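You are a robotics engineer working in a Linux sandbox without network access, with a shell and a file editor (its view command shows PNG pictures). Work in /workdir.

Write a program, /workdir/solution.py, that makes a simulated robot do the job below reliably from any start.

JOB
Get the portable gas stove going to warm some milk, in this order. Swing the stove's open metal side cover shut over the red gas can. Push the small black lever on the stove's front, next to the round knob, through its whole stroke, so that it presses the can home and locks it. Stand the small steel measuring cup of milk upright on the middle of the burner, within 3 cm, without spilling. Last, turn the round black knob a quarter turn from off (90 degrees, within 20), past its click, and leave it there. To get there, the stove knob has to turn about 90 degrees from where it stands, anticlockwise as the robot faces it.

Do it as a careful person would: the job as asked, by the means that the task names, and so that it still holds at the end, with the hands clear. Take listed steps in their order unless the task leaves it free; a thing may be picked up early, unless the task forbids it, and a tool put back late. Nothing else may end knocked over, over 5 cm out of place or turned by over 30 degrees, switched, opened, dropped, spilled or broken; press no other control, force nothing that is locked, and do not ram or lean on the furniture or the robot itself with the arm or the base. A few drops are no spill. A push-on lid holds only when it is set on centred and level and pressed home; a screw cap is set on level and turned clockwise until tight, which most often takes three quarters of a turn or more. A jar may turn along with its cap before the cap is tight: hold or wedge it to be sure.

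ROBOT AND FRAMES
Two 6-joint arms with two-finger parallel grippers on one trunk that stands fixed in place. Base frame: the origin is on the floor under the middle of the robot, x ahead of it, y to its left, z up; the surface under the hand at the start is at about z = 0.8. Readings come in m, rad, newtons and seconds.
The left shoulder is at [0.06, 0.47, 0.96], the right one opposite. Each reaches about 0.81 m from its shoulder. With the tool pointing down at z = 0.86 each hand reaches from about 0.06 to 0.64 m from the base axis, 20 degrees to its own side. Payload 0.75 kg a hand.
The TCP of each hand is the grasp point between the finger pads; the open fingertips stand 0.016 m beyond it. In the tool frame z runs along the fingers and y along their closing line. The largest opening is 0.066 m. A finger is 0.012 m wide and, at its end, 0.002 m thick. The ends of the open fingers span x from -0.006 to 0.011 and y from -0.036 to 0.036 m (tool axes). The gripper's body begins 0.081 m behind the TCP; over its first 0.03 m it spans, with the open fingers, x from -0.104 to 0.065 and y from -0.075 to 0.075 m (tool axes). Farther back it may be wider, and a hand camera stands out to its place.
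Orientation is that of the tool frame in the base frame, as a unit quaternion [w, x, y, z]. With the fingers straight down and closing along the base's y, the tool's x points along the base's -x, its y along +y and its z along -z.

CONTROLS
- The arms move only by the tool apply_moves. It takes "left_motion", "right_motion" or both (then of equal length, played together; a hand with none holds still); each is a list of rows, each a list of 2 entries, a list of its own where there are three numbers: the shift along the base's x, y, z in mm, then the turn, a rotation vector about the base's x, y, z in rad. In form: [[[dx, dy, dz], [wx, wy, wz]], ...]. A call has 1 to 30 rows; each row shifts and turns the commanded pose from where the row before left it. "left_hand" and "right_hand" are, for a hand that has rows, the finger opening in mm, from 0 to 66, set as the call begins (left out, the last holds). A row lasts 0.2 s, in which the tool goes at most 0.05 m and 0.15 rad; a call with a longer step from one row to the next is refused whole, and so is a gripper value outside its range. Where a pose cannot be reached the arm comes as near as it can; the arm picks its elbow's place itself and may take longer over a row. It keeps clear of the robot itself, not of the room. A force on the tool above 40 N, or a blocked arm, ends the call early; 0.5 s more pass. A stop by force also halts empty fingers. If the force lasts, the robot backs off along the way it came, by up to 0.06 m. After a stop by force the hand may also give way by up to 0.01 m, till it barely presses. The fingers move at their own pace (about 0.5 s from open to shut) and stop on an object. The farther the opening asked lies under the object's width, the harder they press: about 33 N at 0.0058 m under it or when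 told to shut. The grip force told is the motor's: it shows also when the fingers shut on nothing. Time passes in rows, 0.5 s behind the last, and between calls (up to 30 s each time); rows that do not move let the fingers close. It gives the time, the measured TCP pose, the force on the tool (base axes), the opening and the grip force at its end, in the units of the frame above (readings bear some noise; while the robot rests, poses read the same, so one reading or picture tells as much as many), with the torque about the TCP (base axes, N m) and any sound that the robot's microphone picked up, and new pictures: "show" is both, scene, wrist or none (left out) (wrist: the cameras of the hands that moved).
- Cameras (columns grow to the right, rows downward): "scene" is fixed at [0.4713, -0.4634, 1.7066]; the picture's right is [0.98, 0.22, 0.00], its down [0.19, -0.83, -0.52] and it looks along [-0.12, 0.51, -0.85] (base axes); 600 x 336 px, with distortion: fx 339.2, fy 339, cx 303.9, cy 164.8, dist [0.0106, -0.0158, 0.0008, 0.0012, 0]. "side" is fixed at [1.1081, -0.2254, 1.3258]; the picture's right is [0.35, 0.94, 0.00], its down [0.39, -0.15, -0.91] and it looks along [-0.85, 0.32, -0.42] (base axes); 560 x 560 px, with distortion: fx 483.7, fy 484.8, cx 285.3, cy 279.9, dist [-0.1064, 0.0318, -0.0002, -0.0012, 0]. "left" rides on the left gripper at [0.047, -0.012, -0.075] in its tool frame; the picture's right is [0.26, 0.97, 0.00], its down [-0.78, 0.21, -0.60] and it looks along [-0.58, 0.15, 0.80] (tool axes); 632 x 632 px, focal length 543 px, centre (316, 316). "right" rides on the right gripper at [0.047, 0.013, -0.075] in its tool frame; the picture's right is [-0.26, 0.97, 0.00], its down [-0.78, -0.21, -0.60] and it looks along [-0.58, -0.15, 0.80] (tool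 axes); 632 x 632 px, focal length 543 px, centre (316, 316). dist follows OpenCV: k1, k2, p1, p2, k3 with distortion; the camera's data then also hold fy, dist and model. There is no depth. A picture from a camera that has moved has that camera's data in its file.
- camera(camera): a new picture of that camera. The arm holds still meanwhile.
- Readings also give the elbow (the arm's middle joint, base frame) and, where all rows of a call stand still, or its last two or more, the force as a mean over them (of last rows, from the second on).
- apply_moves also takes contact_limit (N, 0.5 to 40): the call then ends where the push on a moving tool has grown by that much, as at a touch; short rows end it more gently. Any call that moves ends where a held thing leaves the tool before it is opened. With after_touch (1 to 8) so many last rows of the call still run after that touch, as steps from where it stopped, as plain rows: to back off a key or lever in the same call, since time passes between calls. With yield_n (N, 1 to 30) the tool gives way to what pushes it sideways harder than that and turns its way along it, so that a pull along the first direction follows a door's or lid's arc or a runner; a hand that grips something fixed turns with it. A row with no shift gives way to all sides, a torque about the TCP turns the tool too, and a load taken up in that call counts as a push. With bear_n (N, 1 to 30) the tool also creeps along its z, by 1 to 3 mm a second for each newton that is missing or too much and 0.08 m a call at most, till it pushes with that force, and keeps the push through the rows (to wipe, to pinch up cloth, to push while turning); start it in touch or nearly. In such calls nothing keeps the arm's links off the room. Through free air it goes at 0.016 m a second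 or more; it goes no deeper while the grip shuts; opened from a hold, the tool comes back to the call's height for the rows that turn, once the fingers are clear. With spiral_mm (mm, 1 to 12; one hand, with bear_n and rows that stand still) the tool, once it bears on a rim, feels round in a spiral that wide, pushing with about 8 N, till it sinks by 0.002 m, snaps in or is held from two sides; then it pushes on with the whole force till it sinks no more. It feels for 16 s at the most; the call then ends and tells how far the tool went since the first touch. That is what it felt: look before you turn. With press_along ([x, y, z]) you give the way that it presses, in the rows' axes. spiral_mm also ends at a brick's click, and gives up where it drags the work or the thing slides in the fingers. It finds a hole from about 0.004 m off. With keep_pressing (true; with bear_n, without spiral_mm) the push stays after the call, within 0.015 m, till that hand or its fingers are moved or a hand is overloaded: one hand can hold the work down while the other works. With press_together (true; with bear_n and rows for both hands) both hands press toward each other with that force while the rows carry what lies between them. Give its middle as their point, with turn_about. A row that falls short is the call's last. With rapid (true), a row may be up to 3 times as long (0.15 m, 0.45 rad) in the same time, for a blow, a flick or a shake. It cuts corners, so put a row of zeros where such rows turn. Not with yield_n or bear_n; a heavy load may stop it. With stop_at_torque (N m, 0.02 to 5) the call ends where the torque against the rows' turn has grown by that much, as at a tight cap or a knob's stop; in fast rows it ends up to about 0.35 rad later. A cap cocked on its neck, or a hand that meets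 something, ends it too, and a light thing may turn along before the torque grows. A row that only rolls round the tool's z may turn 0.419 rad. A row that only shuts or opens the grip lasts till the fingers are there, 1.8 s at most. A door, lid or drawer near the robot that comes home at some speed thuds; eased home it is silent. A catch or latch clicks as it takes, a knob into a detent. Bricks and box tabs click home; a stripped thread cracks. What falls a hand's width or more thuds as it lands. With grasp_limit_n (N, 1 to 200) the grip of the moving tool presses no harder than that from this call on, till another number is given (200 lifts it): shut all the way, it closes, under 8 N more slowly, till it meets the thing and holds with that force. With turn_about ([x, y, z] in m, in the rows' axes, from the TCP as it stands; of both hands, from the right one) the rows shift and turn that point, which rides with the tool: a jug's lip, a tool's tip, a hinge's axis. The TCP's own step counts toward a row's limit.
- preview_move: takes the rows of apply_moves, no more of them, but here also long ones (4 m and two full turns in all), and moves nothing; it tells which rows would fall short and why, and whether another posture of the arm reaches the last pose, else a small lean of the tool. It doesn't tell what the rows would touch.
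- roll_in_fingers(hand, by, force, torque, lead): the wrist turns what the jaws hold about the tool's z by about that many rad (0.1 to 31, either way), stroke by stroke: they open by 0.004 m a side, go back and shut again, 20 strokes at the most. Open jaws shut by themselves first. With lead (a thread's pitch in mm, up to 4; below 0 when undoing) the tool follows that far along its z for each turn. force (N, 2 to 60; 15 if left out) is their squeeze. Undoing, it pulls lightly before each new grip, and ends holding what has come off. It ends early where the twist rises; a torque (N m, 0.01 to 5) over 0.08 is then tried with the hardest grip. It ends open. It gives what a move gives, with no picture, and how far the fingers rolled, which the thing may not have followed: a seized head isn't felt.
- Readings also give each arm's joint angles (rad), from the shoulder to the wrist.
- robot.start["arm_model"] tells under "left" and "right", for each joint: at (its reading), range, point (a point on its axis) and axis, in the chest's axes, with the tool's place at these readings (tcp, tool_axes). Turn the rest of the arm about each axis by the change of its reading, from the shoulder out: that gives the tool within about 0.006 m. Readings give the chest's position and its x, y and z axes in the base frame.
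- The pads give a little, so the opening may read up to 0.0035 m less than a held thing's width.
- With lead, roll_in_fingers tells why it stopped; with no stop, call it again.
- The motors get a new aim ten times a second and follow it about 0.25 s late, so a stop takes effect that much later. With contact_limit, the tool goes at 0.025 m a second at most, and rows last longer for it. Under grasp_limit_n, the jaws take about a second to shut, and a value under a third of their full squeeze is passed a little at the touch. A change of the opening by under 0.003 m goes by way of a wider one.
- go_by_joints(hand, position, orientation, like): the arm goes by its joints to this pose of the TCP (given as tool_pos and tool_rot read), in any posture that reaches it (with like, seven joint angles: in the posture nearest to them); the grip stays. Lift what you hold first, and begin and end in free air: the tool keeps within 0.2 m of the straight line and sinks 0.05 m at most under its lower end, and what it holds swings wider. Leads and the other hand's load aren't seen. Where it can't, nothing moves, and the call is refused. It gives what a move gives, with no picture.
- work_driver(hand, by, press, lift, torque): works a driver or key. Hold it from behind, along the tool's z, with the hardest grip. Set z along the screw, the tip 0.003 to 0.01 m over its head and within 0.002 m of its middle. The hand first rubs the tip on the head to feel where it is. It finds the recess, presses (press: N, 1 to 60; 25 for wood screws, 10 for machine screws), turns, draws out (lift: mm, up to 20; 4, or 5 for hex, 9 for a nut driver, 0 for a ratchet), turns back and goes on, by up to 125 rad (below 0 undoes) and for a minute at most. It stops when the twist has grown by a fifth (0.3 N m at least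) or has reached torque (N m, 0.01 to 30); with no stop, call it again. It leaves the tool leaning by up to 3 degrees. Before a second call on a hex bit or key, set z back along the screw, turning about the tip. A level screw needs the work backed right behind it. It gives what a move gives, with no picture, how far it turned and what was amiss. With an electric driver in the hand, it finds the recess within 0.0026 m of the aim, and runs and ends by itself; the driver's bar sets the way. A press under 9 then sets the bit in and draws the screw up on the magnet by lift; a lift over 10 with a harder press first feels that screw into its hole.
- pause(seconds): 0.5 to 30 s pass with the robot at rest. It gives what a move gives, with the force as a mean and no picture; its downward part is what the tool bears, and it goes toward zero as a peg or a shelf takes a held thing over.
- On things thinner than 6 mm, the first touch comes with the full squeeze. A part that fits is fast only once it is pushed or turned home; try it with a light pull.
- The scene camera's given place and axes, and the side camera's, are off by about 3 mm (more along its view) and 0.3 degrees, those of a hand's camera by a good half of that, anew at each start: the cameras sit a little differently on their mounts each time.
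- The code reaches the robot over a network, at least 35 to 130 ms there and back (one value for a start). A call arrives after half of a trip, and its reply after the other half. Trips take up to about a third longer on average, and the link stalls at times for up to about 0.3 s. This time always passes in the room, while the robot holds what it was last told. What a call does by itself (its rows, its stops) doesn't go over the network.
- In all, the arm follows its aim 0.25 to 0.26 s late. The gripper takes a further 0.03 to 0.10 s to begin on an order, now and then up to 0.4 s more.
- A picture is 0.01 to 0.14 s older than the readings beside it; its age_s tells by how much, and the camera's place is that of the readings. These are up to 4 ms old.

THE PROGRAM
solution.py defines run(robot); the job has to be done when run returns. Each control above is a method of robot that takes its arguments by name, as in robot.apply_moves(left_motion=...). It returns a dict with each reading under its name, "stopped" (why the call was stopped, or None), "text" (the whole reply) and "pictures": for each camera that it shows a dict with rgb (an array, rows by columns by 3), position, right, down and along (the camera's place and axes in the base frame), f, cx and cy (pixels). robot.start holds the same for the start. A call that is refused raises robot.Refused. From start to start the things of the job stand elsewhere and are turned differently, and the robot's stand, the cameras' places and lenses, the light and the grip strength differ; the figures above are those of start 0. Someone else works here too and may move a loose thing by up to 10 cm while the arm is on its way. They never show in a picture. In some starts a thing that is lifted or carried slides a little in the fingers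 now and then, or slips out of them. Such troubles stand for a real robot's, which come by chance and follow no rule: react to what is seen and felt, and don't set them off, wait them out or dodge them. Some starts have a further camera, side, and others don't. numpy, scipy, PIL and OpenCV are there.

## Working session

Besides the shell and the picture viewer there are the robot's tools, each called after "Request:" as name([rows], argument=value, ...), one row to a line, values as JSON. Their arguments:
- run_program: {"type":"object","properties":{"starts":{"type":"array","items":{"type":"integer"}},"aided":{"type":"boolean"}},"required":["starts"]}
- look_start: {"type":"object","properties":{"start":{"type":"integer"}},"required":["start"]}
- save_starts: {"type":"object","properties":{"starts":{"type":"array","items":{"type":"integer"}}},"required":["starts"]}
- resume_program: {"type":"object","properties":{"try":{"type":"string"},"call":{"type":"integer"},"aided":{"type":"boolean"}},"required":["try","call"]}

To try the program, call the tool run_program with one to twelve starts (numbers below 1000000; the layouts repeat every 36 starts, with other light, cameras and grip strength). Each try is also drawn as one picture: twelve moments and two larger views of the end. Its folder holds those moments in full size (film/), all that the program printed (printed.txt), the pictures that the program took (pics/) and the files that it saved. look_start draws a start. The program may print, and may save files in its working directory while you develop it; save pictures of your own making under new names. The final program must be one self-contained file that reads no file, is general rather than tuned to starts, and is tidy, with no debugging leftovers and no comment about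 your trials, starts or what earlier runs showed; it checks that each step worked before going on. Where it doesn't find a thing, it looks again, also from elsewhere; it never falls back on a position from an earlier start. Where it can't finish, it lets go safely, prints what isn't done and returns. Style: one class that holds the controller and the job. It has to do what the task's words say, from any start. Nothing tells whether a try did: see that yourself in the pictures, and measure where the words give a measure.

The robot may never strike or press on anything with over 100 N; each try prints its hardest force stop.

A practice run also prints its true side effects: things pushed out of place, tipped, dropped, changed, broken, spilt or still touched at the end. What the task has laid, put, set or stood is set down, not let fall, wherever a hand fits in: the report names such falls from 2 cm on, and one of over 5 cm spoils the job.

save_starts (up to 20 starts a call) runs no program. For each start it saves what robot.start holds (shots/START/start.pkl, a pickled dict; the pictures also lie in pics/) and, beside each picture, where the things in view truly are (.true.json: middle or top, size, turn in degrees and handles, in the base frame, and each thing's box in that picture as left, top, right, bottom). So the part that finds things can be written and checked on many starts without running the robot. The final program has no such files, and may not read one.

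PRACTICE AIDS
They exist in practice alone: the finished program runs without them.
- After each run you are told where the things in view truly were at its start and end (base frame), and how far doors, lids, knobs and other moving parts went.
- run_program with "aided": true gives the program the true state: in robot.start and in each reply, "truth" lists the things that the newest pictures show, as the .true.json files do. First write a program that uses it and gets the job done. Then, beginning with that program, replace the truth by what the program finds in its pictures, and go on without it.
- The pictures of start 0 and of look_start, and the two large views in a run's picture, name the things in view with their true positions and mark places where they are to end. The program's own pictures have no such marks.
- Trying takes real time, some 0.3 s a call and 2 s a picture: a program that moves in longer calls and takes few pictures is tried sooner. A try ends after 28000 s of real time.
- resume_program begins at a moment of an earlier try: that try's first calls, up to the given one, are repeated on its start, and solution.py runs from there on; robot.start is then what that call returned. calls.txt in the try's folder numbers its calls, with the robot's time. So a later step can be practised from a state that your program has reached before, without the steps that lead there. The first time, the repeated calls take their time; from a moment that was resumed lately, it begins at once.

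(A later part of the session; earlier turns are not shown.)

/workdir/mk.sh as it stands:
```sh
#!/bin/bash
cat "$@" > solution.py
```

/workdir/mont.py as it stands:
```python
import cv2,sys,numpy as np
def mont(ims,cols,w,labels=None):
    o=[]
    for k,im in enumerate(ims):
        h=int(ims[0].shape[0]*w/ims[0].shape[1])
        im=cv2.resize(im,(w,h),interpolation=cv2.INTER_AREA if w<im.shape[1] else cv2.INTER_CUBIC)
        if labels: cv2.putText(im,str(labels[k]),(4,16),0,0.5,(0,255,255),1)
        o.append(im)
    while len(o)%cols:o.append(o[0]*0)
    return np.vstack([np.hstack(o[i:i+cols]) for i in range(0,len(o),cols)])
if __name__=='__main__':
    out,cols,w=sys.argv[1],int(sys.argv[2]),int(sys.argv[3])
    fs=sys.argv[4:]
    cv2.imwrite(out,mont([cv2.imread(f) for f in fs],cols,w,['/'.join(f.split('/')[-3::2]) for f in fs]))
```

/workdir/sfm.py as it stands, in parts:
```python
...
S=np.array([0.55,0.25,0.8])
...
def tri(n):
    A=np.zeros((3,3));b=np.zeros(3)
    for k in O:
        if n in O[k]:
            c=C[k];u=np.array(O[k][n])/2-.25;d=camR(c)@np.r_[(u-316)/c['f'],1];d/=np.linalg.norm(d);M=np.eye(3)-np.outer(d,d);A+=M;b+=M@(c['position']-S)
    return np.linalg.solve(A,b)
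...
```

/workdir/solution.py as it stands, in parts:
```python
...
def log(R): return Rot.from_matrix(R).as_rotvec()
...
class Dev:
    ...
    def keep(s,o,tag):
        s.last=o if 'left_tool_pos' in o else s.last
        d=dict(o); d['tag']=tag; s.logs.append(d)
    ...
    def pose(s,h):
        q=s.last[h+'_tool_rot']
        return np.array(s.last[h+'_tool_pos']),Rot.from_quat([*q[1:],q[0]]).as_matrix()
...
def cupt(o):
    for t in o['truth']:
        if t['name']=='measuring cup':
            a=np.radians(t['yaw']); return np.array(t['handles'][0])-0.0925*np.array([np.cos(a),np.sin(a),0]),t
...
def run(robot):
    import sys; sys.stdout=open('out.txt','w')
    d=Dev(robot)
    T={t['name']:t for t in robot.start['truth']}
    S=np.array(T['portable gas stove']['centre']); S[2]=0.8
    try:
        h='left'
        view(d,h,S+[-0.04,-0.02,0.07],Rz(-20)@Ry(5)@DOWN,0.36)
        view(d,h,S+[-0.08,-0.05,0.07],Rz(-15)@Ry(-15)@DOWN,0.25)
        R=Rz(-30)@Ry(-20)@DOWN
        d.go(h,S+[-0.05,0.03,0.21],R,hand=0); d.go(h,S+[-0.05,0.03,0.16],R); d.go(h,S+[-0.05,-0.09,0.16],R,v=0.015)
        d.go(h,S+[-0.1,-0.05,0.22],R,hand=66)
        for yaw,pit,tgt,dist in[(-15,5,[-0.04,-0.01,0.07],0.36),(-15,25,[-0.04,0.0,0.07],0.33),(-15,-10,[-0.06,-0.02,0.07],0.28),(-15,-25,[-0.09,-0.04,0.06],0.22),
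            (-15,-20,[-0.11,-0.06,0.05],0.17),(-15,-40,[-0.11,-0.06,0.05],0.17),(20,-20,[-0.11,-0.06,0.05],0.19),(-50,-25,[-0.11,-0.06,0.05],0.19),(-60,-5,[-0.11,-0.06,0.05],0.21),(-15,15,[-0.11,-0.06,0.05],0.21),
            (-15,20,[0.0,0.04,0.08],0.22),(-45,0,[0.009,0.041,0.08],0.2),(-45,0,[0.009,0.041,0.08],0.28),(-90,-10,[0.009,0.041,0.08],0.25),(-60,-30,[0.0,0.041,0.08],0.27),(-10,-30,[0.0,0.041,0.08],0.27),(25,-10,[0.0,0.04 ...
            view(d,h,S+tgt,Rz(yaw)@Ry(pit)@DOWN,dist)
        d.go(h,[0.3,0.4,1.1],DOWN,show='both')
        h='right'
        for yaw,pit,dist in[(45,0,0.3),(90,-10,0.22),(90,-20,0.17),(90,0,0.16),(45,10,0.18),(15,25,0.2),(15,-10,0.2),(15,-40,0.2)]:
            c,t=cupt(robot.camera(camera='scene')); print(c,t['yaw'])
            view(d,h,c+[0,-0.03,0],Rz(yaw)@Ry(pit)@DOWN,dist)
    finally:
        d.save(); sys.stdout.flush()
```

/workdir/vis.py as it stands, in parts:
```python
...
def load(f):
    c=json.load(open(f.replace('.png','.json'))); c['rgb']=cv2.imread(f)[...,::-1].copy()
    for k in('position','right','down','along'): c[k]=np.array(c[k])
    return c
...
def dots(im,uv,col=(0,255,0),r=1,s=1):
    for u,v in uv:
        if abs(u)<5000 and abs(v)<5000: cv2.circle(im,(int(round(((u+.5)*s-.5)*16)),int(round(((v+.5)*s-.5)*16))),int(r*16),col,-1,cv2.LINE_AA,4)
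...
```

```bash
cd /workdir
cat > vision.py <<'E'
"""Light the portable gas stove: shut its cover, lock the can, stand the cup on the burner, turn the knob.

The arms' readings are too coarse for such small parts, so the stove and the cup are found by
fitting their outlines to the pictures, and every reach is corrected by what the hand's camera sees.
Poses are 4 x 4 matrices and lengths are in metres; shapes are written in millimetres.
"""
from functools import lru_cache

import cv2
import numpy as np
from scipy.ndimage import map_coordinates
from scipy.spatial import ConvexHull
from scipy.spatial.transform import Rotation

MM = 0.001
TABLE_Z = 0.8

# Stove frame: origin on the table under its middle, x from its front to its back, y to the left.
KNOB = np.array([-123.0, -101.0, 40.0]) * MM
LEVER = np.array([-116.7, -33.8, 54.0]) * MM
LEVER_STROKE = 24 * MM
BURNER = np.array([9.0, 41.0, 85.0]) * MM
HINGE = np.array([0.0, -49.6, 69.5]) * MM
CAN = np.array([15.0, -103.0, 44.0]) * MM

# Cup frame: origin under the middle of its bowl, x along its handle.
RIM_RADIUS = 39 * MM
RIM_Z = 51.5 * MM
HANDLE_Z = 50.5 * MM

BLACK, GREY, LIGHT, RED, VAGUE = range(5)
BRIGHTER, REDDER, EITHER = range(3)


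# ---------------------------------------------------------------- geometry

def shift(*offset):
    pose = np.eye(4)
    pose[:3, 3] = np.ravel(offset)
    return pose


def spin(rotvec):
    pose = np.eye(4)
    pose[:3, :3] = Rotation.from_rotvec(rotvec).as_matrix()
    return pose


def turn(axis, degrees):
    return spin(np.eye(3)["xyz".index(axis)] * np.radians(degrees))


def about(point, rotation):
    return shift(point) @ rotation @ shift(-np.asarray(point))


def rotvec_of(pose):
    return Rotation.from_matrix(pose[:3, :3]).as_rotvec()


def nudged(pose, step):
    """The pose shifted by step[:3] and turned on the spot by step[3:], both in the outer axes."""
    return shift(step[:3]) @ about(pose[:3, 3], spin(step[3:])) @ pose


def step_between(start, end):
    return np.r_[end[:3, 3] - start[:3, 3], rotvec_of(end @ np.linalg.inv(start))]


def carried(pose, points):
    return np.asarray(points) @ pose[:3, :3].T + pose[:3, 3]


def yaw_of(pose):
    return np.degrees(np.arctan2(pose[1, 0], pose[0, 0]))


def tilt_of(pose):
    return np.degrees(np.arccos(np.clip(pose[2, 2], -1, 1)))


def standing(x, y, yaw, z=TABLE_Z):
    return shift(x, y, z) @ turn("z", yaw)


def wrapped(degrees):
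    return (degrees + 180) % 360 - 180


def circle(radius, z, count=32):
    angle = np.linspace(0, 2 * np.pi, count, endpoint=False)
    return np.c_[radius * np.cos(angle), radius * np.sin(angle), np.full(count, z)]


# ---------------------------------------------------------------- shapes of the stove and the cup

def box(xs, ys, zs):
    return np.array([(x, y, z) for x in xs for y in ys for z in zs]) * MM


def prism(xs, section):
    """A (y, z) section drawn out along x."""
    return np.array([(x, y, z) for x in xs for y, z in section]) * MM


def lathe(axis_point, profile, count=32):
    """A body of revolution about a line along x, from (x, radius) pairs."""
    rings = np.vstack([circle(radius * MM, x * MM, count) for x, radius in profile])
    return rings[:, [2, 0, 1]] + axis_point * [0, 1, 1]


@lru_cache(maxsize=None)
def stove_parts(cover_open, lever_down, with_cup):
    """The stove as convex parts: (tone, corners, face planes)."""
    lever = LEVER - [0, 0, LEVER_STROKE * lever_down]
    bow = [(-108 + 0.0019 * (y - 45) ** 2, y) for y in np.linspace(-46, 138, 9)] + [(113, -46), (113, 138)]
    parts = [
        (LIGHT, np.array([(x, y, z) for x, y in bow for z in (8, 64)]) * MM),
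        (BLACK, lathe(KNOB, [(-132.3, 16.5), (-131, 17.3), (-108, 19.5)])),
        (BLACK, lathe(KNOB, [(-108, 33), (-104, 38), (-94.5, 39.3)])),
        (BLACK, prism((-100.5, -93), [(-70, 17.5), (-44, 21), (-44, 59), (-70, 61.5)])),
        (BLACK, lever + np.vstack([box((-8.6, 8.6), (-4.5, 4.5), (-4.5, 4.5)), box((-5.5, 5.5), (-7.3, 7.3), (-4.5, 4.5)),
                                   box((-5.5, 5.5), (-4.5, 4.5), (-7, 7))])),
        (BLACK, lever + box((0, 22), (-2.8, 2.8), (-2, 2))),
        (BLACK, prism((-107.3, -107), [(2.6, 23.3), (-1, 30.5), (6.2, 30.5)])),
        (BLACK, prism((-107.3, -107), [(2.6, 48.2), (-1, 41), (6.2, 41)])),
    ]
    over_burner = shift(BURNER * [1, 1, 0])
    support = [[(45, 94), (45, 89.5), (70, 85), (117, 86.5), (133, 96.5), (128, 101), (108, 97)],
               [(70, 85), (78, 64), (110, 64), (111, 86)], [(128, 101), (133, 96.5), (137, 103), (132, 106)]]
    for azimuth in (43.8, 139.9, -136.2, -40.1):
        for piece in support:
            plate = np.array([(r, side, z) for r, z in piece for side in (-1.8, 1.8)]) * MM
            parts.append((BLACK, carried(over_burner @ turn("z", azimuth), plate)))
    parts.append((GREY, carried(over_burner, np.vstack([circle(78, 64.4), circle(63, 74.5)]) * MM)))
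    parts.append((LIGHT, carried(over_burner, np.vstack([circle(61.2, 74), circle(61.2, 75.8)]) * MM)))
    ring = np.stack([circle(r, z, 24) for r in (61.5, 63.8) for z in (74.5, 85.3)], axis=1) * MM
    parts += [(BLACK, carried(over_burner, np.vstack([ring[i - 1], ring[i]]))) for i in range(len(ring))]
    shell = [(-52, 72), (-82, 82), (-103, 86), (-124, 80), (-137, 68), (-143, 48), (-142, 27)]
    if cover_open:
        swung = about(HINGE, turn("x", -108))
        for (y0, z0), (y1, z1) in zip(shell, shell[1:]):
            slat = prism((-94, 113), [(y0, z0), (y1, z1), (y0 + 1, z0 - 1)])
            parts.append((VAGUE, carried(swung, slat)))
        parts.append((VAGUE, box((-94, 113), (-140, -50), (8, 30))))
        parts.append((LIGHT, lathe(KNOB, [(-94, 42), (-88, 42)])))
        parts.append((RED, lathe(CAN, [(-62, 20), (-50, 32.5), (84, 32.5)])))
    else:
        parts.append((LIGHT, prism((-94, 113), shell + [(-135, 8), (-52, 8)])))
        parts.append((BLACK, lathe(HINGE, [(-93.4, 2.4), (113.8, 2.4)], 12)))
        parts.append((BLACK, (np.vstack([circle(8.6, 85), circle(8.6, 86.2)]) + [-55.5, -106.4, 0]) * MM))
    if with_cup:
        parts.append((VAGUE, BURNER + np.vstack([circle(48, 0), circle(48, 55)]) * MM))
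    return [(tone, corners, np.unique(ConvexHull(corners).equations.round(7), axis=0)) for tone, corners in parts]


def first_parts_hit(parts, origin, rays):
    """For each ray, the index of the nearest part that it meets, or -1."""
    nearest, found = np.full(len(rays), np.inf), np.full(len(rays), -1)
    for index, (_, _, planes) in enumerate(parts):
        slope = rays @ planes[:, :3].T + 1e-12
        depth = -(planes[:, :3] @ origin + planes[:, 3]) / slope
        enter = np.where(slope < 0, depth, 0).max(axis=1)
        hit = (enter < np.where(slope > 0, depth, np.inf).min(axis=1)) & (enter < nearest)
        nearest[hit], found[hit] = enter[hit], index
    return found


def stove_edges(parts, view, camera):
    """Points of the stove where the camera should see an edge, the way it rises there, and its kind."""
    spacing, margin = view["spacing"], view["spacing"] / 3
    points, normals, owners = [], [], []
    for index, (_, corners, _) in enumerate(parts):
        pixels = project(view, camera, corners)
        hull = cv2.convexHull(pixels.astype(np.float32), returnPoints=False).ravel()
        sides = pixels[np.roll(hull, -1)] - pixels[hull]
        lengths = np.linalg.norm(sides, axis=1) + 1e-9
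        ends = np.cumsum(lengths)
        along = np.arange(spacing / 2, min(ends[-1], 5000), spacing)
        side = np.searchsorted(ends, along)
        rest = ((ends[side] - along) / lengths[side])[:, None]
        points.append(rest * corners[hull][side] + (1 - rest) * corners[np.roll(hull, -1)][side])
        normals.append(sides[side][:, ::-1] * [1, -1] / lengths[side, None])
        owners.append(np.full(len(side), index))
    points, normals, owners = np.vstack(points), np.vstack(normals), np.concatenate(owners)
    shown = in_sight(view, project(view, camera, points))
    points, normals, owners = points[shown], normals[shown], owners[shown]
    rays = points - camera[:3, 3]
    aside = normals @ camera[:3, :2].T * (rays @ camera[:3, 2])[:, None] / view["f"]
    hit = first_parts_hit(parts, camera[:3, 3], np.vstack([rays + k * aside for k in (-0.3, -margin, 0.5, margin)]))
    hit = hit.reshape(4, -1)
    inner, deeper, outer, farther = np.array([part[0] for part in parts] + [LIGHT])[hit]
    red = (inner == RED) | (outer == RED)
    keep = (hit[0] == owners) & (inner == deeper) & (outer == farther) & (inner != outer)
    keep &= red | (np.maximum(inner, outer) != VAGUE)
    rises = np.where(np.where(red, outer == RED, outer > inner), 1, -1)
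    return points[keep], (normals * rises[:, None])[keep], np.where(red, REDDER, BRIGHTER)[keep]


def cup_edges(view, camera, handle=True):
    """Like stove_edges, for the cup's rim, the far shore of its milk and its handle."""
    eye = camera[:3, 3]
    pitch = view["spacing"] * np.linalg.norm(eye - [0, 0, RIM_Z]) / view["f"]
    count = max(16, int(2 * np.pi * RIM_RADIUS / pitch))
    rim, milk = circle(RIM_RADIUS, RIM_Z, count), circle(36.5 * MM, 27 * MM, count // 2)
    at_rim = milk + (eye - milk) * ((RIM_Z - milk[0, 2]) / (eye[2] - milk[0, 2]))
    milk = milk[np.hypot(at_rim[:, 0], at_rim[:, 1]) < 0.85 * RIM_RADIUS]
    points = np.vstack([rim, milk])
    tangents = np.cross([0, 0, 1], points)
    kinds = np.r_[np.full(len(rim), EITHER), np.full(len(milk), EITHER if view["close"] else BRIGHTER)]
    if handle:
        half = np.array([(43, 7.5), (72, 8), (97, 9), (113, 10), (120, 8.5), (124.5, 4.5), (126, 0)]) * MM
        line = np.vstack([half, half[-2::-1] * [1, -1]])
        ends = np.r_[0, np.cumsum(np.linalg.norm(np.diff(line, axis=0), axis=1))]
        along = np.arange(pitch / 2, ends[-1], pitch)
        edge = np.c_[np.interp(along, ends, line[:, 0]), np.interp(along, ends, line[:, 1]), np.full(len(along), HANDLE_Z)]
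        points, tangents = np.vstack([points, edge]), np.vstack([tangents, np.gradient(edge, axis=0)])
        kinds = np.r_[kinds, np.full(len(edge), EITHER)]
    pixels = project(view, camera, points)
    run = project(view, camera, points + 1e-3 * tangents) - pixels
    normals = run[:, ::-1] * [1, -1] / np.linalg.norm(run, axis=1, keepdims=True)
    shown = in_sight(view, pixels)
    return points[shown], normals[shown], kinds[shown]


# ---------------------------------------------------------------- pictures

def prepared(picture, close):
    """A picture with its camera's pose, its edge slopes and the pixels that the fingers leave free."""
    view = dict(picture, close=close, spacing=6.0 if close else 2.5, maps={})
    axes = np.array([picture["right"], picture["down"], picture["along"]]).T
    view["pose"] = shift(picture["position"]) @ spin(Rotation.from_matrix(axes).as_rotvec())
    rgb = cv2.GaussianBlur(picture["rgb"].astype(np.float32), (0, 0), 0.9 if close else 0.5)
    grey = rgb.mean(axis=2)
    red = (rgb[..., 0] - rgb[..., 1:].max(axis=2)).clip(0) / (rgb[..., 0] + 25)
    level = cv2.GaussianBlur(grey, (0, 0), 6) + 20
    slopes = [np.stack([cv2.Sobel(layer, -1, 1, 0), cv2.Sobel(layer, -1, 0, 1)]) / 8 for layer in (grey, red)]
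    view.update(grey=grey, red=red, slopes=[slopes[0] / level, slopes[1], 2.5 * slopes[0] / level])
    view["free"] = np.ones(grey.shape, np.uint8)
    return view


def pixels_of(view, seen):
    """Pixels of points that are given in the camera's own axes."""
    depth = np.maximum(seen[..., 2], 0.01)
    x, y = seen[..., 0] / depth, seen[..., 1] / depth
    if view.get("dist") is not None:
        k1, k2, p1, p2, k3 = view["dist"]
        r = np.minimum(x * x + y * y, 1.5)
        gain = 1 + r * (k1 + r * (k2 + r * k3))
        x, y = x * gain + 2 * p1 * x * y + p2 * (r + 2 * x * x), y * gain + p1 * (r + 2 * y * y) + 2 * p2 * x * y
    return np.stack([view["f"] * x + view["cx"], view.get("fy", view["f"]) * y + view["cy"]], axis=-1) - 0.5


def project(view, camera, points):
    return pixels_of(view, (np.asarray(points) - camera[:3, 3]) @ camera[:3, :3])


def sampled(layer, pixels):
    return map_coordinates(layer, [pixels[..., 1], pixels[..., 0]], order=1, output=np.float32)


def in_sight(view, pixels):
    return sampled(view["free"], pixels) > 0.99


def edge_strength(along, across, either):
    """From 0 to 1, how much a slope looks like an edge that rises the expected way."""
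    along = np.where(either, np.abs(along), along)
    clean = (along - 1.2 * np.abs(across)).clip(0) ** 2
    return clean / (clean + 0.03 ** 2)


def edge_map(view, kind, sector):
    """Where edges of this kind that rise toward this sixteenth of the compass lie nearby."""
    sector %= 8 if kind == EITHER else 16
    if (kind, sector) not in view["maps"]:
        c, s = np.float32([np.cos(sector * np.pi / 8), np.sin(sector * np.pi / 8)])
        gx, gy = view["slopes"][kind]
        strength = edge_strength(c * gx + s * gy, c * gy - s * gx, kind == EITHER)
        if view["close"]:
            strength = cv2.dilate(strength, np.ones((5, 5), np.uint8))
        near = cv2.GaussianBlur(strength, (0, 0), 2.5 if view["close"] else 0.7)
        clutter = cv2.blur(strength, (41, 41) if view["close"] else (15, 15))
        view["maps"][kind, sector] = np.pad(((near - clutter) * view["free"])[1:-1, 1:-1], 1)
    return view["maps"][kind, sector]


def rough_scores(view, edges, cameras):
    """How well the edges suit the picture for each of many camera poses."""
    height, width = view["grey"].shape
    inverse = np.linalg.inv(cameras)[:, :3].astype(np.float32).reshape(-1, 4)
    scores = np.zeros(len(cameras))
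    for point, normal, kind in zip(*edges):
        pixels = np.rint(pixels_of(view, (inverse @ np.float32([*point, 1])).reshape(-1, 3))).astype(int)
        layer = edge_map(view, kind, round(np.arctan2(normal[1], normal[0]) * 8 / np.pi))
        scores += layer[pixels[:, 1].clip(0, height - 1), pixels[:, 0].clip(0, width - 1)]
    return scores / max(len(edges[0]), 1)


def nearest_edges(view, pixels, normals, kinds, reach):
    """The offset along each normal to the best edge within reach, and that edge's strength."""
    offsets = np.arange(-reach, reach + 0.01, 0.5)
    probes = pixels[:, None] + offsets[:, None] * normals[:, None]
    along, across = np.zeros((2, *probes.shape[:2]))
    for kind in np.unique(kinds):
        rows = kinds == kind
        gx, gy = (sampled(layer, probes[rows]) for layer in view["slopes"][kind])
        c, s = normals[rows, :1], normals[rows, 1:]
        along[rows], across[rows] = c * gx + s * gy, c * gy - s * gx
    either = (kinds == EITHER)[:, None]
    rise = np.where(either, np.abs(along), along)
    crest = np.pad((rise[:, 1:-1] >= rise[:, :-2]) & (rise[:, 1:-1] >= rise[:, 2:]), ((0, 0), (1, 1)))
    strength = edge_strength(along, across, either) * crest
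    best = np.argmax(strength * np.abs(rise) ** 0.3 * np.exp(-(offsets / reach) ** 2), axis=1)
    return offsets[best], strength[np.arange(len(best)), best]


def fitted(view, edges_of, camera, guess, doubt, pivot, reaches):
    """Move the camera's pose, given in the thing's frame, till the thing's edges lie on the picture's.

    doubt tells how far the pose may stray from guess: three shifts, then three turns about pivot.
    Returns the pose and the share of the edges that were found in their place.
    """
    def posed(state):
        return shift(state[:3] * doubt[:3]) @ about(pivot, spin(state[3:] * doubt[3:])) @ guess

    change = camera @ np.linalg.inv(guess)
    state = np.r_[carried(change, pivot) - pivot, rotvec_of(change)] / doubt
    for reach in reaches:
        points, normals, kinds = edges_of(view, posed(state))
        if len(points) < 20:
            return camera, 0.0
        for _ in range(4):
            pixels = project(view, posed(state), points)
            offset, strength = nearest_edges(view, pixels, normals, kinds, reach)
            moved = [project(view, posed(state + 0.01 * unit), points) - pixels for unit in np.eye(6)]
            slope = np.einsum("kij,ij->ik", moved, normals) / 0.01
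            step = np.zeros(6)
            for _ in range(4):
                weight = 0.3 * strength / (1 + ((offset - slope @ step) / (0.3 * reach)) ** 2) ** 2
                step = np.linalg.solve(slope.T * weight @ slope + np.eye(6), slope.T @ (weight * offset) - state)
            state = state + step
    miss = (offset - slope @ step) / (2.0 if view["close"] else 1.0)
    return posed(state), float(np.mean(strength * np.exp(-0.5 * miss ** 2)))


def fitted_from_hand(view, edges_of, guess, sway, slack):
    """The hand camera's pose in a thing's frame, from a guess good to sway degrees and slack metres."""
    swings = np.radians(np.arange(-sway, sway + 0.01, 0.6))
    rolls = np.radians(np.linspace(-1, 1, 7) * min(sway, 9))
    turns = np.array(np.meshgrid(swings, swings, rolls)).reshape(3, -1).T
    moves = np.tile(np.eye(4), (3, len(turns), 1, 1))
    moves[..., :3, :3] = Rotation.from_rotvec(turns).as_matrix()
    moves[..., 2, 3] = np.array([[-1], [0], [1]]) * min(slack, 0.012)
    cameras = guess @ moves.reshape(-1, 4, 4)
    edges = edges_of(view, guess)
    scores = rough_scores(view, [column[::1 + len(column) // 250] for column in edges], cameras)
    doubt = np.array([slack, slack, 0.01, 0.07, 0.07, 0.12])
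    results = []
    for _ in range(4):
        camera = cameras[np.argmax(scores)]
        scores[np.einsum("nij,ij->n", cameras[:, :3, :3], camera[:3, :3]) > 1 + 2 * np.cos(0.04)] = -np.inf
        results.append(fitted(view, edges_of, camera, guess, doubt, guess[:3, 3], (12, 6, 3)))
    return max(results, key=lambda result: result[1])
E
cat > dv.py <<'E'
from vision import *
import vision,pickle,json,time,glob,sys
from functools import partial
from mont import mont
from vis import load,dots
np.set_printoptions(precision=4,suppress=True,linewidth=160)
FM=[np.array([(0,128),(165,122),(165,205),(0,490)]),np.array([(490,212),(452,272),(522,632),(632,632),(632,280)])]
def wview(p,h):
    v=prepared(p,True)
    for P in FM: cv2.fillPoly(v['free'],[P if h=='left' else P*[-1,1]+[632,0]],0)
    return v
def draw(v,edges_of,cam,s=1,im=None):
    if im is None: im=cv2.resize(((v['rgb'][...,::-1]/255.)**.7*255).astype('uint8'),None,fx=s,fy=s,interpolation=cv2.INTER_CUBIC)
    P,N,K=edges_of(v,cam)
    if not len(P): return im
    U=project(v,cam,P);o,st=nearest_edges(v,U,N,K,3);g=(st>.4)&(abs(o)<=1.5)
    dots(im,U[g],(0,255,0),1.2,s);dots(im,U[~g],(0,0,255),1.2,s);return im
def tpose(o,h):
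    q=o[h+'_tool_rot'];return shift(o[h+'_tool_pos'])@spin(Rotation.from_quat([*q[1:],q[0]]).as_rotvec())
def tstove(T):
    t=[t for t in T if t['name']=='portable gas stove'][0];return standing(*t['centre'][:2],t['yaw']+90)
def tcup(T):
    t=[t for t in T if t['name']=='measuring cup'][0];h=t['handles'][0];return standing(h[0],h[1],t['yaw'],h[2]-.05)@shift(-.0925,0,0)
def fmt(s): return '%s %s'%((s[:3]*1000).round(1),np.degrees(s[3:]).round(1))
E
cat > t.py <<'E'
from dv import *
ims=[];lab=[]
for run in('008_start19','008_start9'):
  L=pickle.load(open(f'runs/{run}/log.pkl','rb'));S=tstove(L[0]['truth']);n=0
  for o in L:
    if 'left' not in o['pictures']:continue
    v=wview(o['pictures']['left'],'left');E=partial(stove_edges,stove_parts(n<3,False,False));t=time.time()
    cam,sc=fitted_from_hand(v,E,np.linalg.inv(S)@v['pose'],10,.015)
    T=tpose(o,'left');Tt=S@cam@np.linalg.inv(v['pose'])@T
    print(n,round(sc,2),fmt(step_between(T,Tt)),round(time.time()-t,1));n+=1
    if run[-2:]=='19' and n in(2,5,6,7,13,14):ims.append(draw(v,E,cam));lab.append(n-1)
cv2.imwrite('v/a.png',mont(ims,3,632,lab))
E
python3 t.py
```

```text
0 0.62 [ 4.9 -6.4 -2.3] [ 3.8 -4.8 -2.5] 0.9
1 0.55 [ 6.8 -0.5 -0. ] [ 1.9 -4.2 -2.7] 0.9
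2 0.48 [  2.2 -13.5   3.6] [ 3.7 -5.2 -5.6] 0.8
3 0.7 [ 3.3 -4.1 -2.9] [ 2.8 -5.  -2.9] 0.6
4 0.7 [ 3.5 -0.6 -2.4] [ 1.2 -3.7 -1.6] 0.6
5 0.64 [  2.8 -10.5   5.6] [ 2.9 -5.2 -5.2] 0.5
6 0.51 [ -8.9 -18.9   8.4] [ 1.  -4.3 -7. ] 0.4
7 0.49 [ -3.7 -19.4   6.5] [ 0.2 -4.  -7.1] 0.4
8 0.41 [-11.6 -19.5   2.2] [-3.  -0.  -9.3] 0.4
9 0.58 [ -0.1 -22.    9.6] [ 0.8 -3.4 -6.3] 0.6
10 0.54 [ -3.8 -10.1  -1.6] [ 3.5 -6.1 -6.8] 0.3
11 0.58 [ 5.2 -3.  -3.6] [ 2.6 -5.1 -7.1] 0.3
12 0.62 [ 3.1 -8.7  2.5] [ 3.5 -3.9 -4.9] 0.6
13 0.64 [ 2.9 -1.9 -3.3] [ 2.9 -4.  -3.2] 0.8
14 0.62 [ 2.8 -5.3 -2.8] [ 4.4 -3.8 -4.5] 0.7
15 0.72 [ 1.1 -4.8 -3.4] [ 5.3 -4.3 -3.4] 0.7
16 0.57 [-3.  -3.2 -6.9] [ 5.8 -2.4 -3.7] 0.7
17 0.56 [-5.9 -7.6 -9.9] [ 6.4 -1.5 -5.1] 0.6
18 0.54 [  2.1 -17.3   7.4] [ 3.1 -3.6 -7.2] 0.6
19 0.66 [  5.3 -11.9   3.8] [ 3.2 -4.9 -4.5] 0.7
20 0.67 [1.7 2.9 7.1] [ 3.3 -3.6 -2.3] 0.3
0 0.6 [2.8 1.3 2.3] [-1.4 -0.1 -3.5] 0.8
1 0.55 [0.6 1.4 3.9] [-1.4 -0.2 -3.4] 0.9
2 0.48 [-1.5 -4.4  0.8] [ 1.1 -1.1 -3.5] 0.8
3 0.71 [0.5 0.4 0.4] [-1.2 -0.6 -3.5] 0.7
4 0.73 [ 0.7  1.6 -0.7] [-1.9 -0.5 -3.3] 0.7
5 0.66 [ 0.3 -4.3 -3.5] [ 1.3 -1.7 -3.3] 0.6
6 0.53 [-0.1 -2.5  1.7] [ 0.9 -0.1 -3.1] 0.5
7 0.5 [-4.7 -3.7 -2.3] [-0.9 -1.9 -2.9] 0.5
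8 0.49 [-11.8  -2.   -3.4] [ 3.1  0.3 -2.2] 0.5
9 0.55 [ 0.1 -3.   0.6] [ 0.8  1.2 -3.2] 0.6
10 0.5 [-6.4  5.9  3.1] [ 4.4 -3.2 -2.2] 0.4
11 0.61 [ 3.2  1.1 -5. ] [-0.3 -3.4 -4.4] 0.3
12 0.62 [-2.  -2.9  1.4] [-0.1 -0.4 -3.7] 0.5
13 0.65 [ 0.1 -1.4 -3.7] [-0.9 -1.4 -3.1] 0.8
14 0.62 [ 1.4 -3.4 -2.8] [ 0.8 -2.6 -2.7] 0.7
15 0.65 [ 0.4 -4.4 -3.1] [ 0.8 -2.4 -2.6] 0.6
16 0.6 [-1.7 -4.2  0. ] [ 0.9 -3.1 -2.2] 0.7
17 0.58 [ 1.9 -4.4 -0.9] [ 2.3 -2.3 -1.1] 0.5
18 0.57 [ 0.6 -3.5  1.7] [ 1.6 -0.1 -3.1] 0.6
19 0.58 [-2.7 -6.7 -3.4] [ 2.1 -1.3 -2.6] 0.6
20 0.71 [ 0.4 -6.7 -0.7] [ 0.1 -1.  -2.5] 0.4
```

View /workdir/v/a.png

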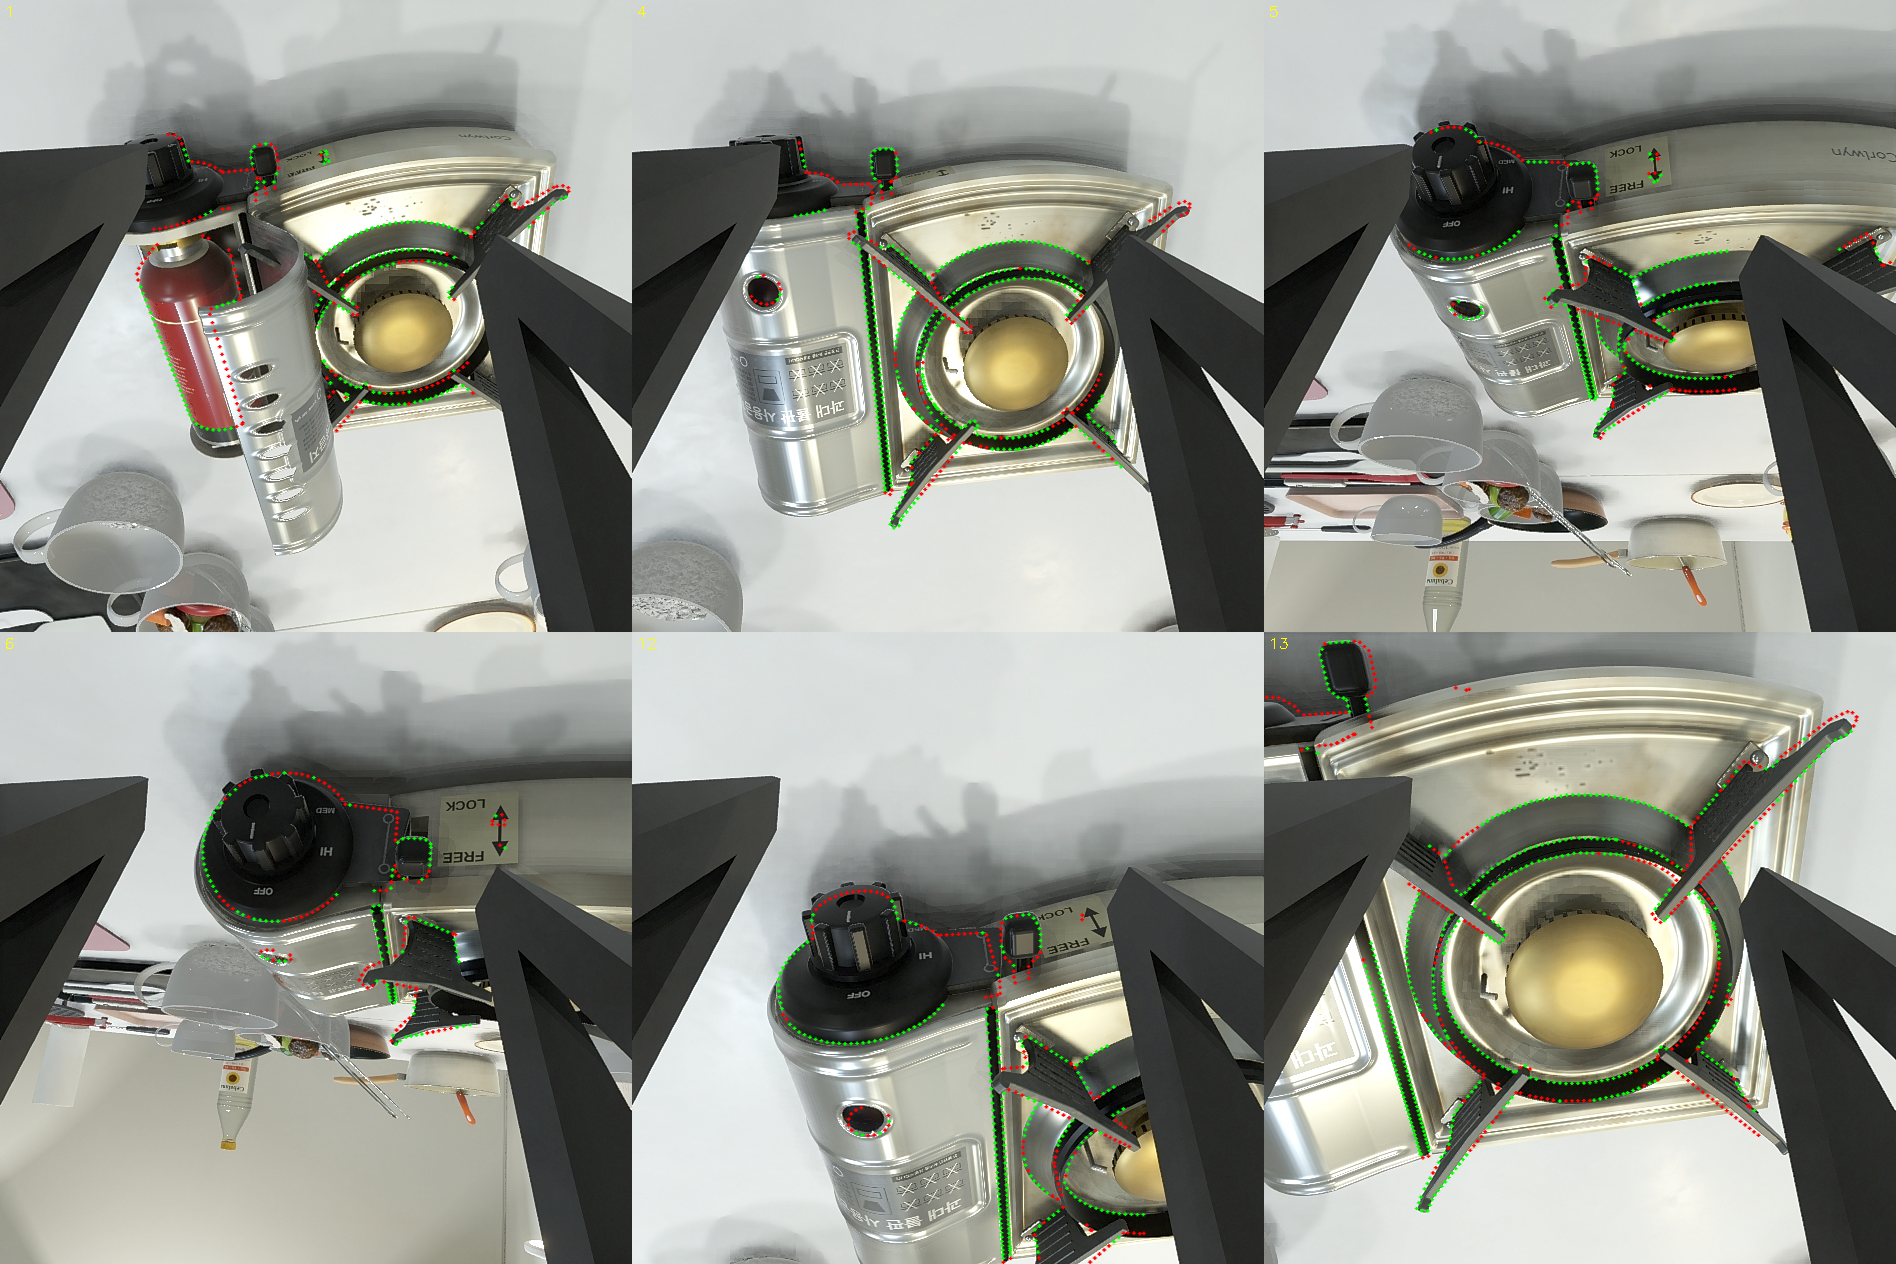

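```bash
cd /workdir; cat > ba.py <<'E'
from dv import *
import inspect
src=inspect.getsource(stove_edges).replace('def stove_edges','def se').replace("points, normals, owners = [], [], []","points, normals, owners, inf = [], [], [], []").replace("        owners.append(","        off=sum(len(p[1]) for p in parts[:index]); inf.append(np.c_[hull[side]+off,np.roll(hull,-1)[side]+off,rest])\n        owners.append(").replace("    return points[keep],","    return np.vstack(inf)[shown][keep],points[keep],")
exec(src)
P0=dict(az=[43.8,139.9,-136.2,-40.1],lat=[0,0,0,0],th=[1.8],sup=[45,94,45,89.5,70,85,117,86.5,133,96.5,128,101,108,97,78,64,110,64,111,86,137,103,132,106],cone=[78,64.4,63,74.5],dish=[75.8],ring=[61.5,63.8,74.5,85.3],b=[0,0],
 hinge=[-49.6,69.5,2.4,-93.4,113.8],hole=[-55.5,-106.4,86,8.6,0],knob=[-132,17.3,19.5],dial=[33,-104,38,-94.5,39.3],lev=[-116.7,-33.8,54,8.6,7.3,7],arr=[-107.2,2.6,23.3,48.2,3.6,7.2],pl=[17.5,21,-44,59,61.5])
def build(p,planes=True):
    lv=np.array(p['lev'][:3])*MM;a,b,c=p['lev'][3:];k=p['knob'];d=p['dial'];A=p['arr'];pl=p['pl']
    bow = [(-107 + 0.0019 * (y - 45) ** 2, y) for y in np.linspace(-46, 138, 9)] + [(113, -46), (113, 138)]
    parts=[(LIGHT, np.array([(x, y, z) for x, y in bow for z in (8, 62)]) * MM),(BLACK, lathe(KNOB, [(k[0], k[1]), (-108, k[2])])),(BLACK, lathe(KNOB, [(-108, d[0]), (d[1],d[2]), (d[3],d[4])])),
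     (BLACK, prism((-100.5, -93), [(-70, pl[0]), (pl[2], pl[1]), (pl[2], pl[3]), (-70, pl[4])])),
     (BLACK, lv + np.vstack([box((-a,a), (-4.5, 4.5), (-4.5, 4.5)), box((-5.5, 5.5), (-b,b), (-4.5, 4.5)),box((-5.5, 5.5), (-4.5, 4.5), (-c,c))])),(BLACK, lv + box((0, 22), (-2.8, 2.8), (-2, 2))),
     (BLACK, prism((A[0],A[0]+.3), [(A[1],A[2]), (A[1]-A[4],A[2]+A[5]), (A[1]+A[4],A[2]+A[5])])),(BLACK, prism((A[0],A[0]+.3), [(A[1],A[3]), (A[1]-A[4],A[3]-A[5]), (A[1]+A[4],A[3]-A[5])]))]
    ob=shift(BURNER*[1,1,0]+np.r_[p['b'],0]*MM);s=np.reshape(p['sup'],(-1,2))
    for az,lat in zip(p['az'],p['lat']):
        for piece in([0,1,2,3,4,5,6],[2,7,8,9],[5,4,10,11]):
            parts.append((BLACK,carried(ob@turn('z',az),np.array([(r,lat+sd*p['th'][0],z) for r,z in s[piece] for sd in(-1,1)])*MM)))
    c=p['cone'];g=p['ring']
    parts.append((GREY, carried(ob, np.vstack([circle(*c[:2],48), circle(*c[2:],48)]) * MM)))
    parts.append((LIGHT, carried(ob, np.vstack([circle(g[0], 72,36), circle(g[0], p['dish'][0],36)]) * MM)))
    ring = np.stack([circle(r, z, 36) for r in g[:2] for z in g[2:]], axis=1) * MM
    parts += [(BLACK, carried(ob, np.vstack([ring[i - 1], ring[i]]))) for i in range(len(ring))]
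    shell = [(-52, 71), (-82, 81), (-103, 84), (-124, 78), (-137, 67), (-143, 48), (-142, 27)]
    parts.append((LIGHT, prism((-93, 113), shell + [(-135, 8), (-52, 8)])));h=p['hinge'];o=p['hole']
    parts.append((BLACK, lathe(np.array([0,h[0],h[1]])*MM, [(h[3],h[2]), (h[4],h[2])], 12)))
    parts.append((BLACK, carried(shift(np.array(o[:3])*MM)@turn('x',o[4]*5),np.vstack([circle(o[3],-.1), circle(o[3],.1)])*MM)))
    return [(t,c,np.unique(ConvexHull(c).equations.round(7),axis=0)) for t,c in parts] if planes else np.vstack([c for t,c in parts])
def unp(x):
    o={};i=0
    for k,v in P0.items(): o[k]=x[i:i+len(v)];i+=len(v)
    return o
x0=np.concatenate(list(P0.values())).astype(float);x=x0.copy();sig=np.ones(len(x))*1.5
u=unp(sig);u['b'][:]=.03;u['lev'][:3]=.1;u['hinge'][0]=.1
V=[];C=[]
for run in('008_start19','008_start9'):
  L=pickle.load(open(f'runs/{run}/log.pkl','rb'));S=tstove(L[0]['truth'])
  for o in [o for o in L if 'left' in o['pictures']][3:]:
    v=wview(o['pictures']['left'],'left');V.append(v);C.append(fitted_from_hand(v,partial(stove_edges,stove_parts(False,False,False)),np.linalg.inv(S)@v['pose'],10,.015)[0]);v['maps']={}
for reach in(8,8,6,6,5,4,4,3,3,3):
    parts=build(unp(x));X=build(unp(x),False);dX=np.array([(build(unp(x+e*.01),False)-X)/.01 for e in np.eye(len(x))])
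    n=len(x);H=np.zeros((n+6*len(V),)*2);g=np.zeros(len(H));sc=[]
    for i,(v,c) in enumerate(zip(V,C)):
        inf,Pt,N,K=se(parts,v,c);U=project(v,c,Pt);o,st=nearest_edges(v,U,N,K,reach);w=.3*st/(1+(o/(.3*reach))**2)**2
        G=np.array([((project(v,c,Pt+e*1e-5)-U)*N).sum(1)/1e-5 for e in np.eye(3)]).T
        a,b,r=inf[:,0].astype(int),inf[:,1].astype(int),inf[:,2:]
        J=np.c_[np.einsum('kij,ij->ik',dX[:,a]*r+dX[:,b]*(1-r),G),np.array([((project(v,nudged(c,e*1e-5),Pt)-U)*N).sum(1)/1e-5 for e in np.eye(6)]).T]
        ix=np.r_[:n,n+6*i:n+6*i+6];H[np.ix_(ix,ix)]+=J.T*w@J;g[ix]+=J.T@(w*o);sc.append(np.mean(st*np.exp(-.5*(o/2)**2)))
    H[:n,:n]+=np.diag(1/sig**2);g[:n]-=(x-x0)/sig**2
    d=np.linalg.solve(H,g);x=x+d[:n];C=[nudged(c,d[n+6*i:n+6*i+6]) for i,c in enumerate(C)];print(reach,np.mean(sc).round(3),end='; ')
print()
for k,v in unp(x).items():print(k,v.round(1).tolist())
E
python3 ba.py
```

```text
8 0.601; 8 0.652; 6 0.653; 6 0.69; 5 0.653; 4 0.671; 4 0.695; 3 0.634; 3 0.649; 3 0.648; 
az [43.8, 139.2, -136.3, -40.5]
lat [0.0, 0.1, 0.0, -0.6]
th [1.8]
sup [45.7, 92.1, 46.0, 88.0, 71.6, 85.6, 115.7, 87.9, 133.5, 96.8, 128.6, 98.9, 108.0, 97.0, 79.9, 63.1, 110.1, 64.7, 109.7, 86.0, 136.1, 102.3, 132.2, 104.1]
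cone [78.4, 63.1, 63.2, 74.7]
dish [75.5]
ring [62.3, 64.3, 73.8, 85.2]
b [0.0, -0.0]
hinge [-49.6, 69.6, 2.3, -94.4, 113.6]
hole [-55.7, -106.9, 84.3, 8.9, 1.1]
knob [-133.2, 17.3, 21.2]
dial [33.2, -104.1, 37.3, -95.2, 39.3]
lev [-116.7, -33.8, 54.0, 9.5, 6.7, 6.6]
arr [-108.0, 2.5, 22.0, 47.1, 3.2, 7.0]
pl [16.1, 19.3, -43.6, 58.1, 60.5]
```

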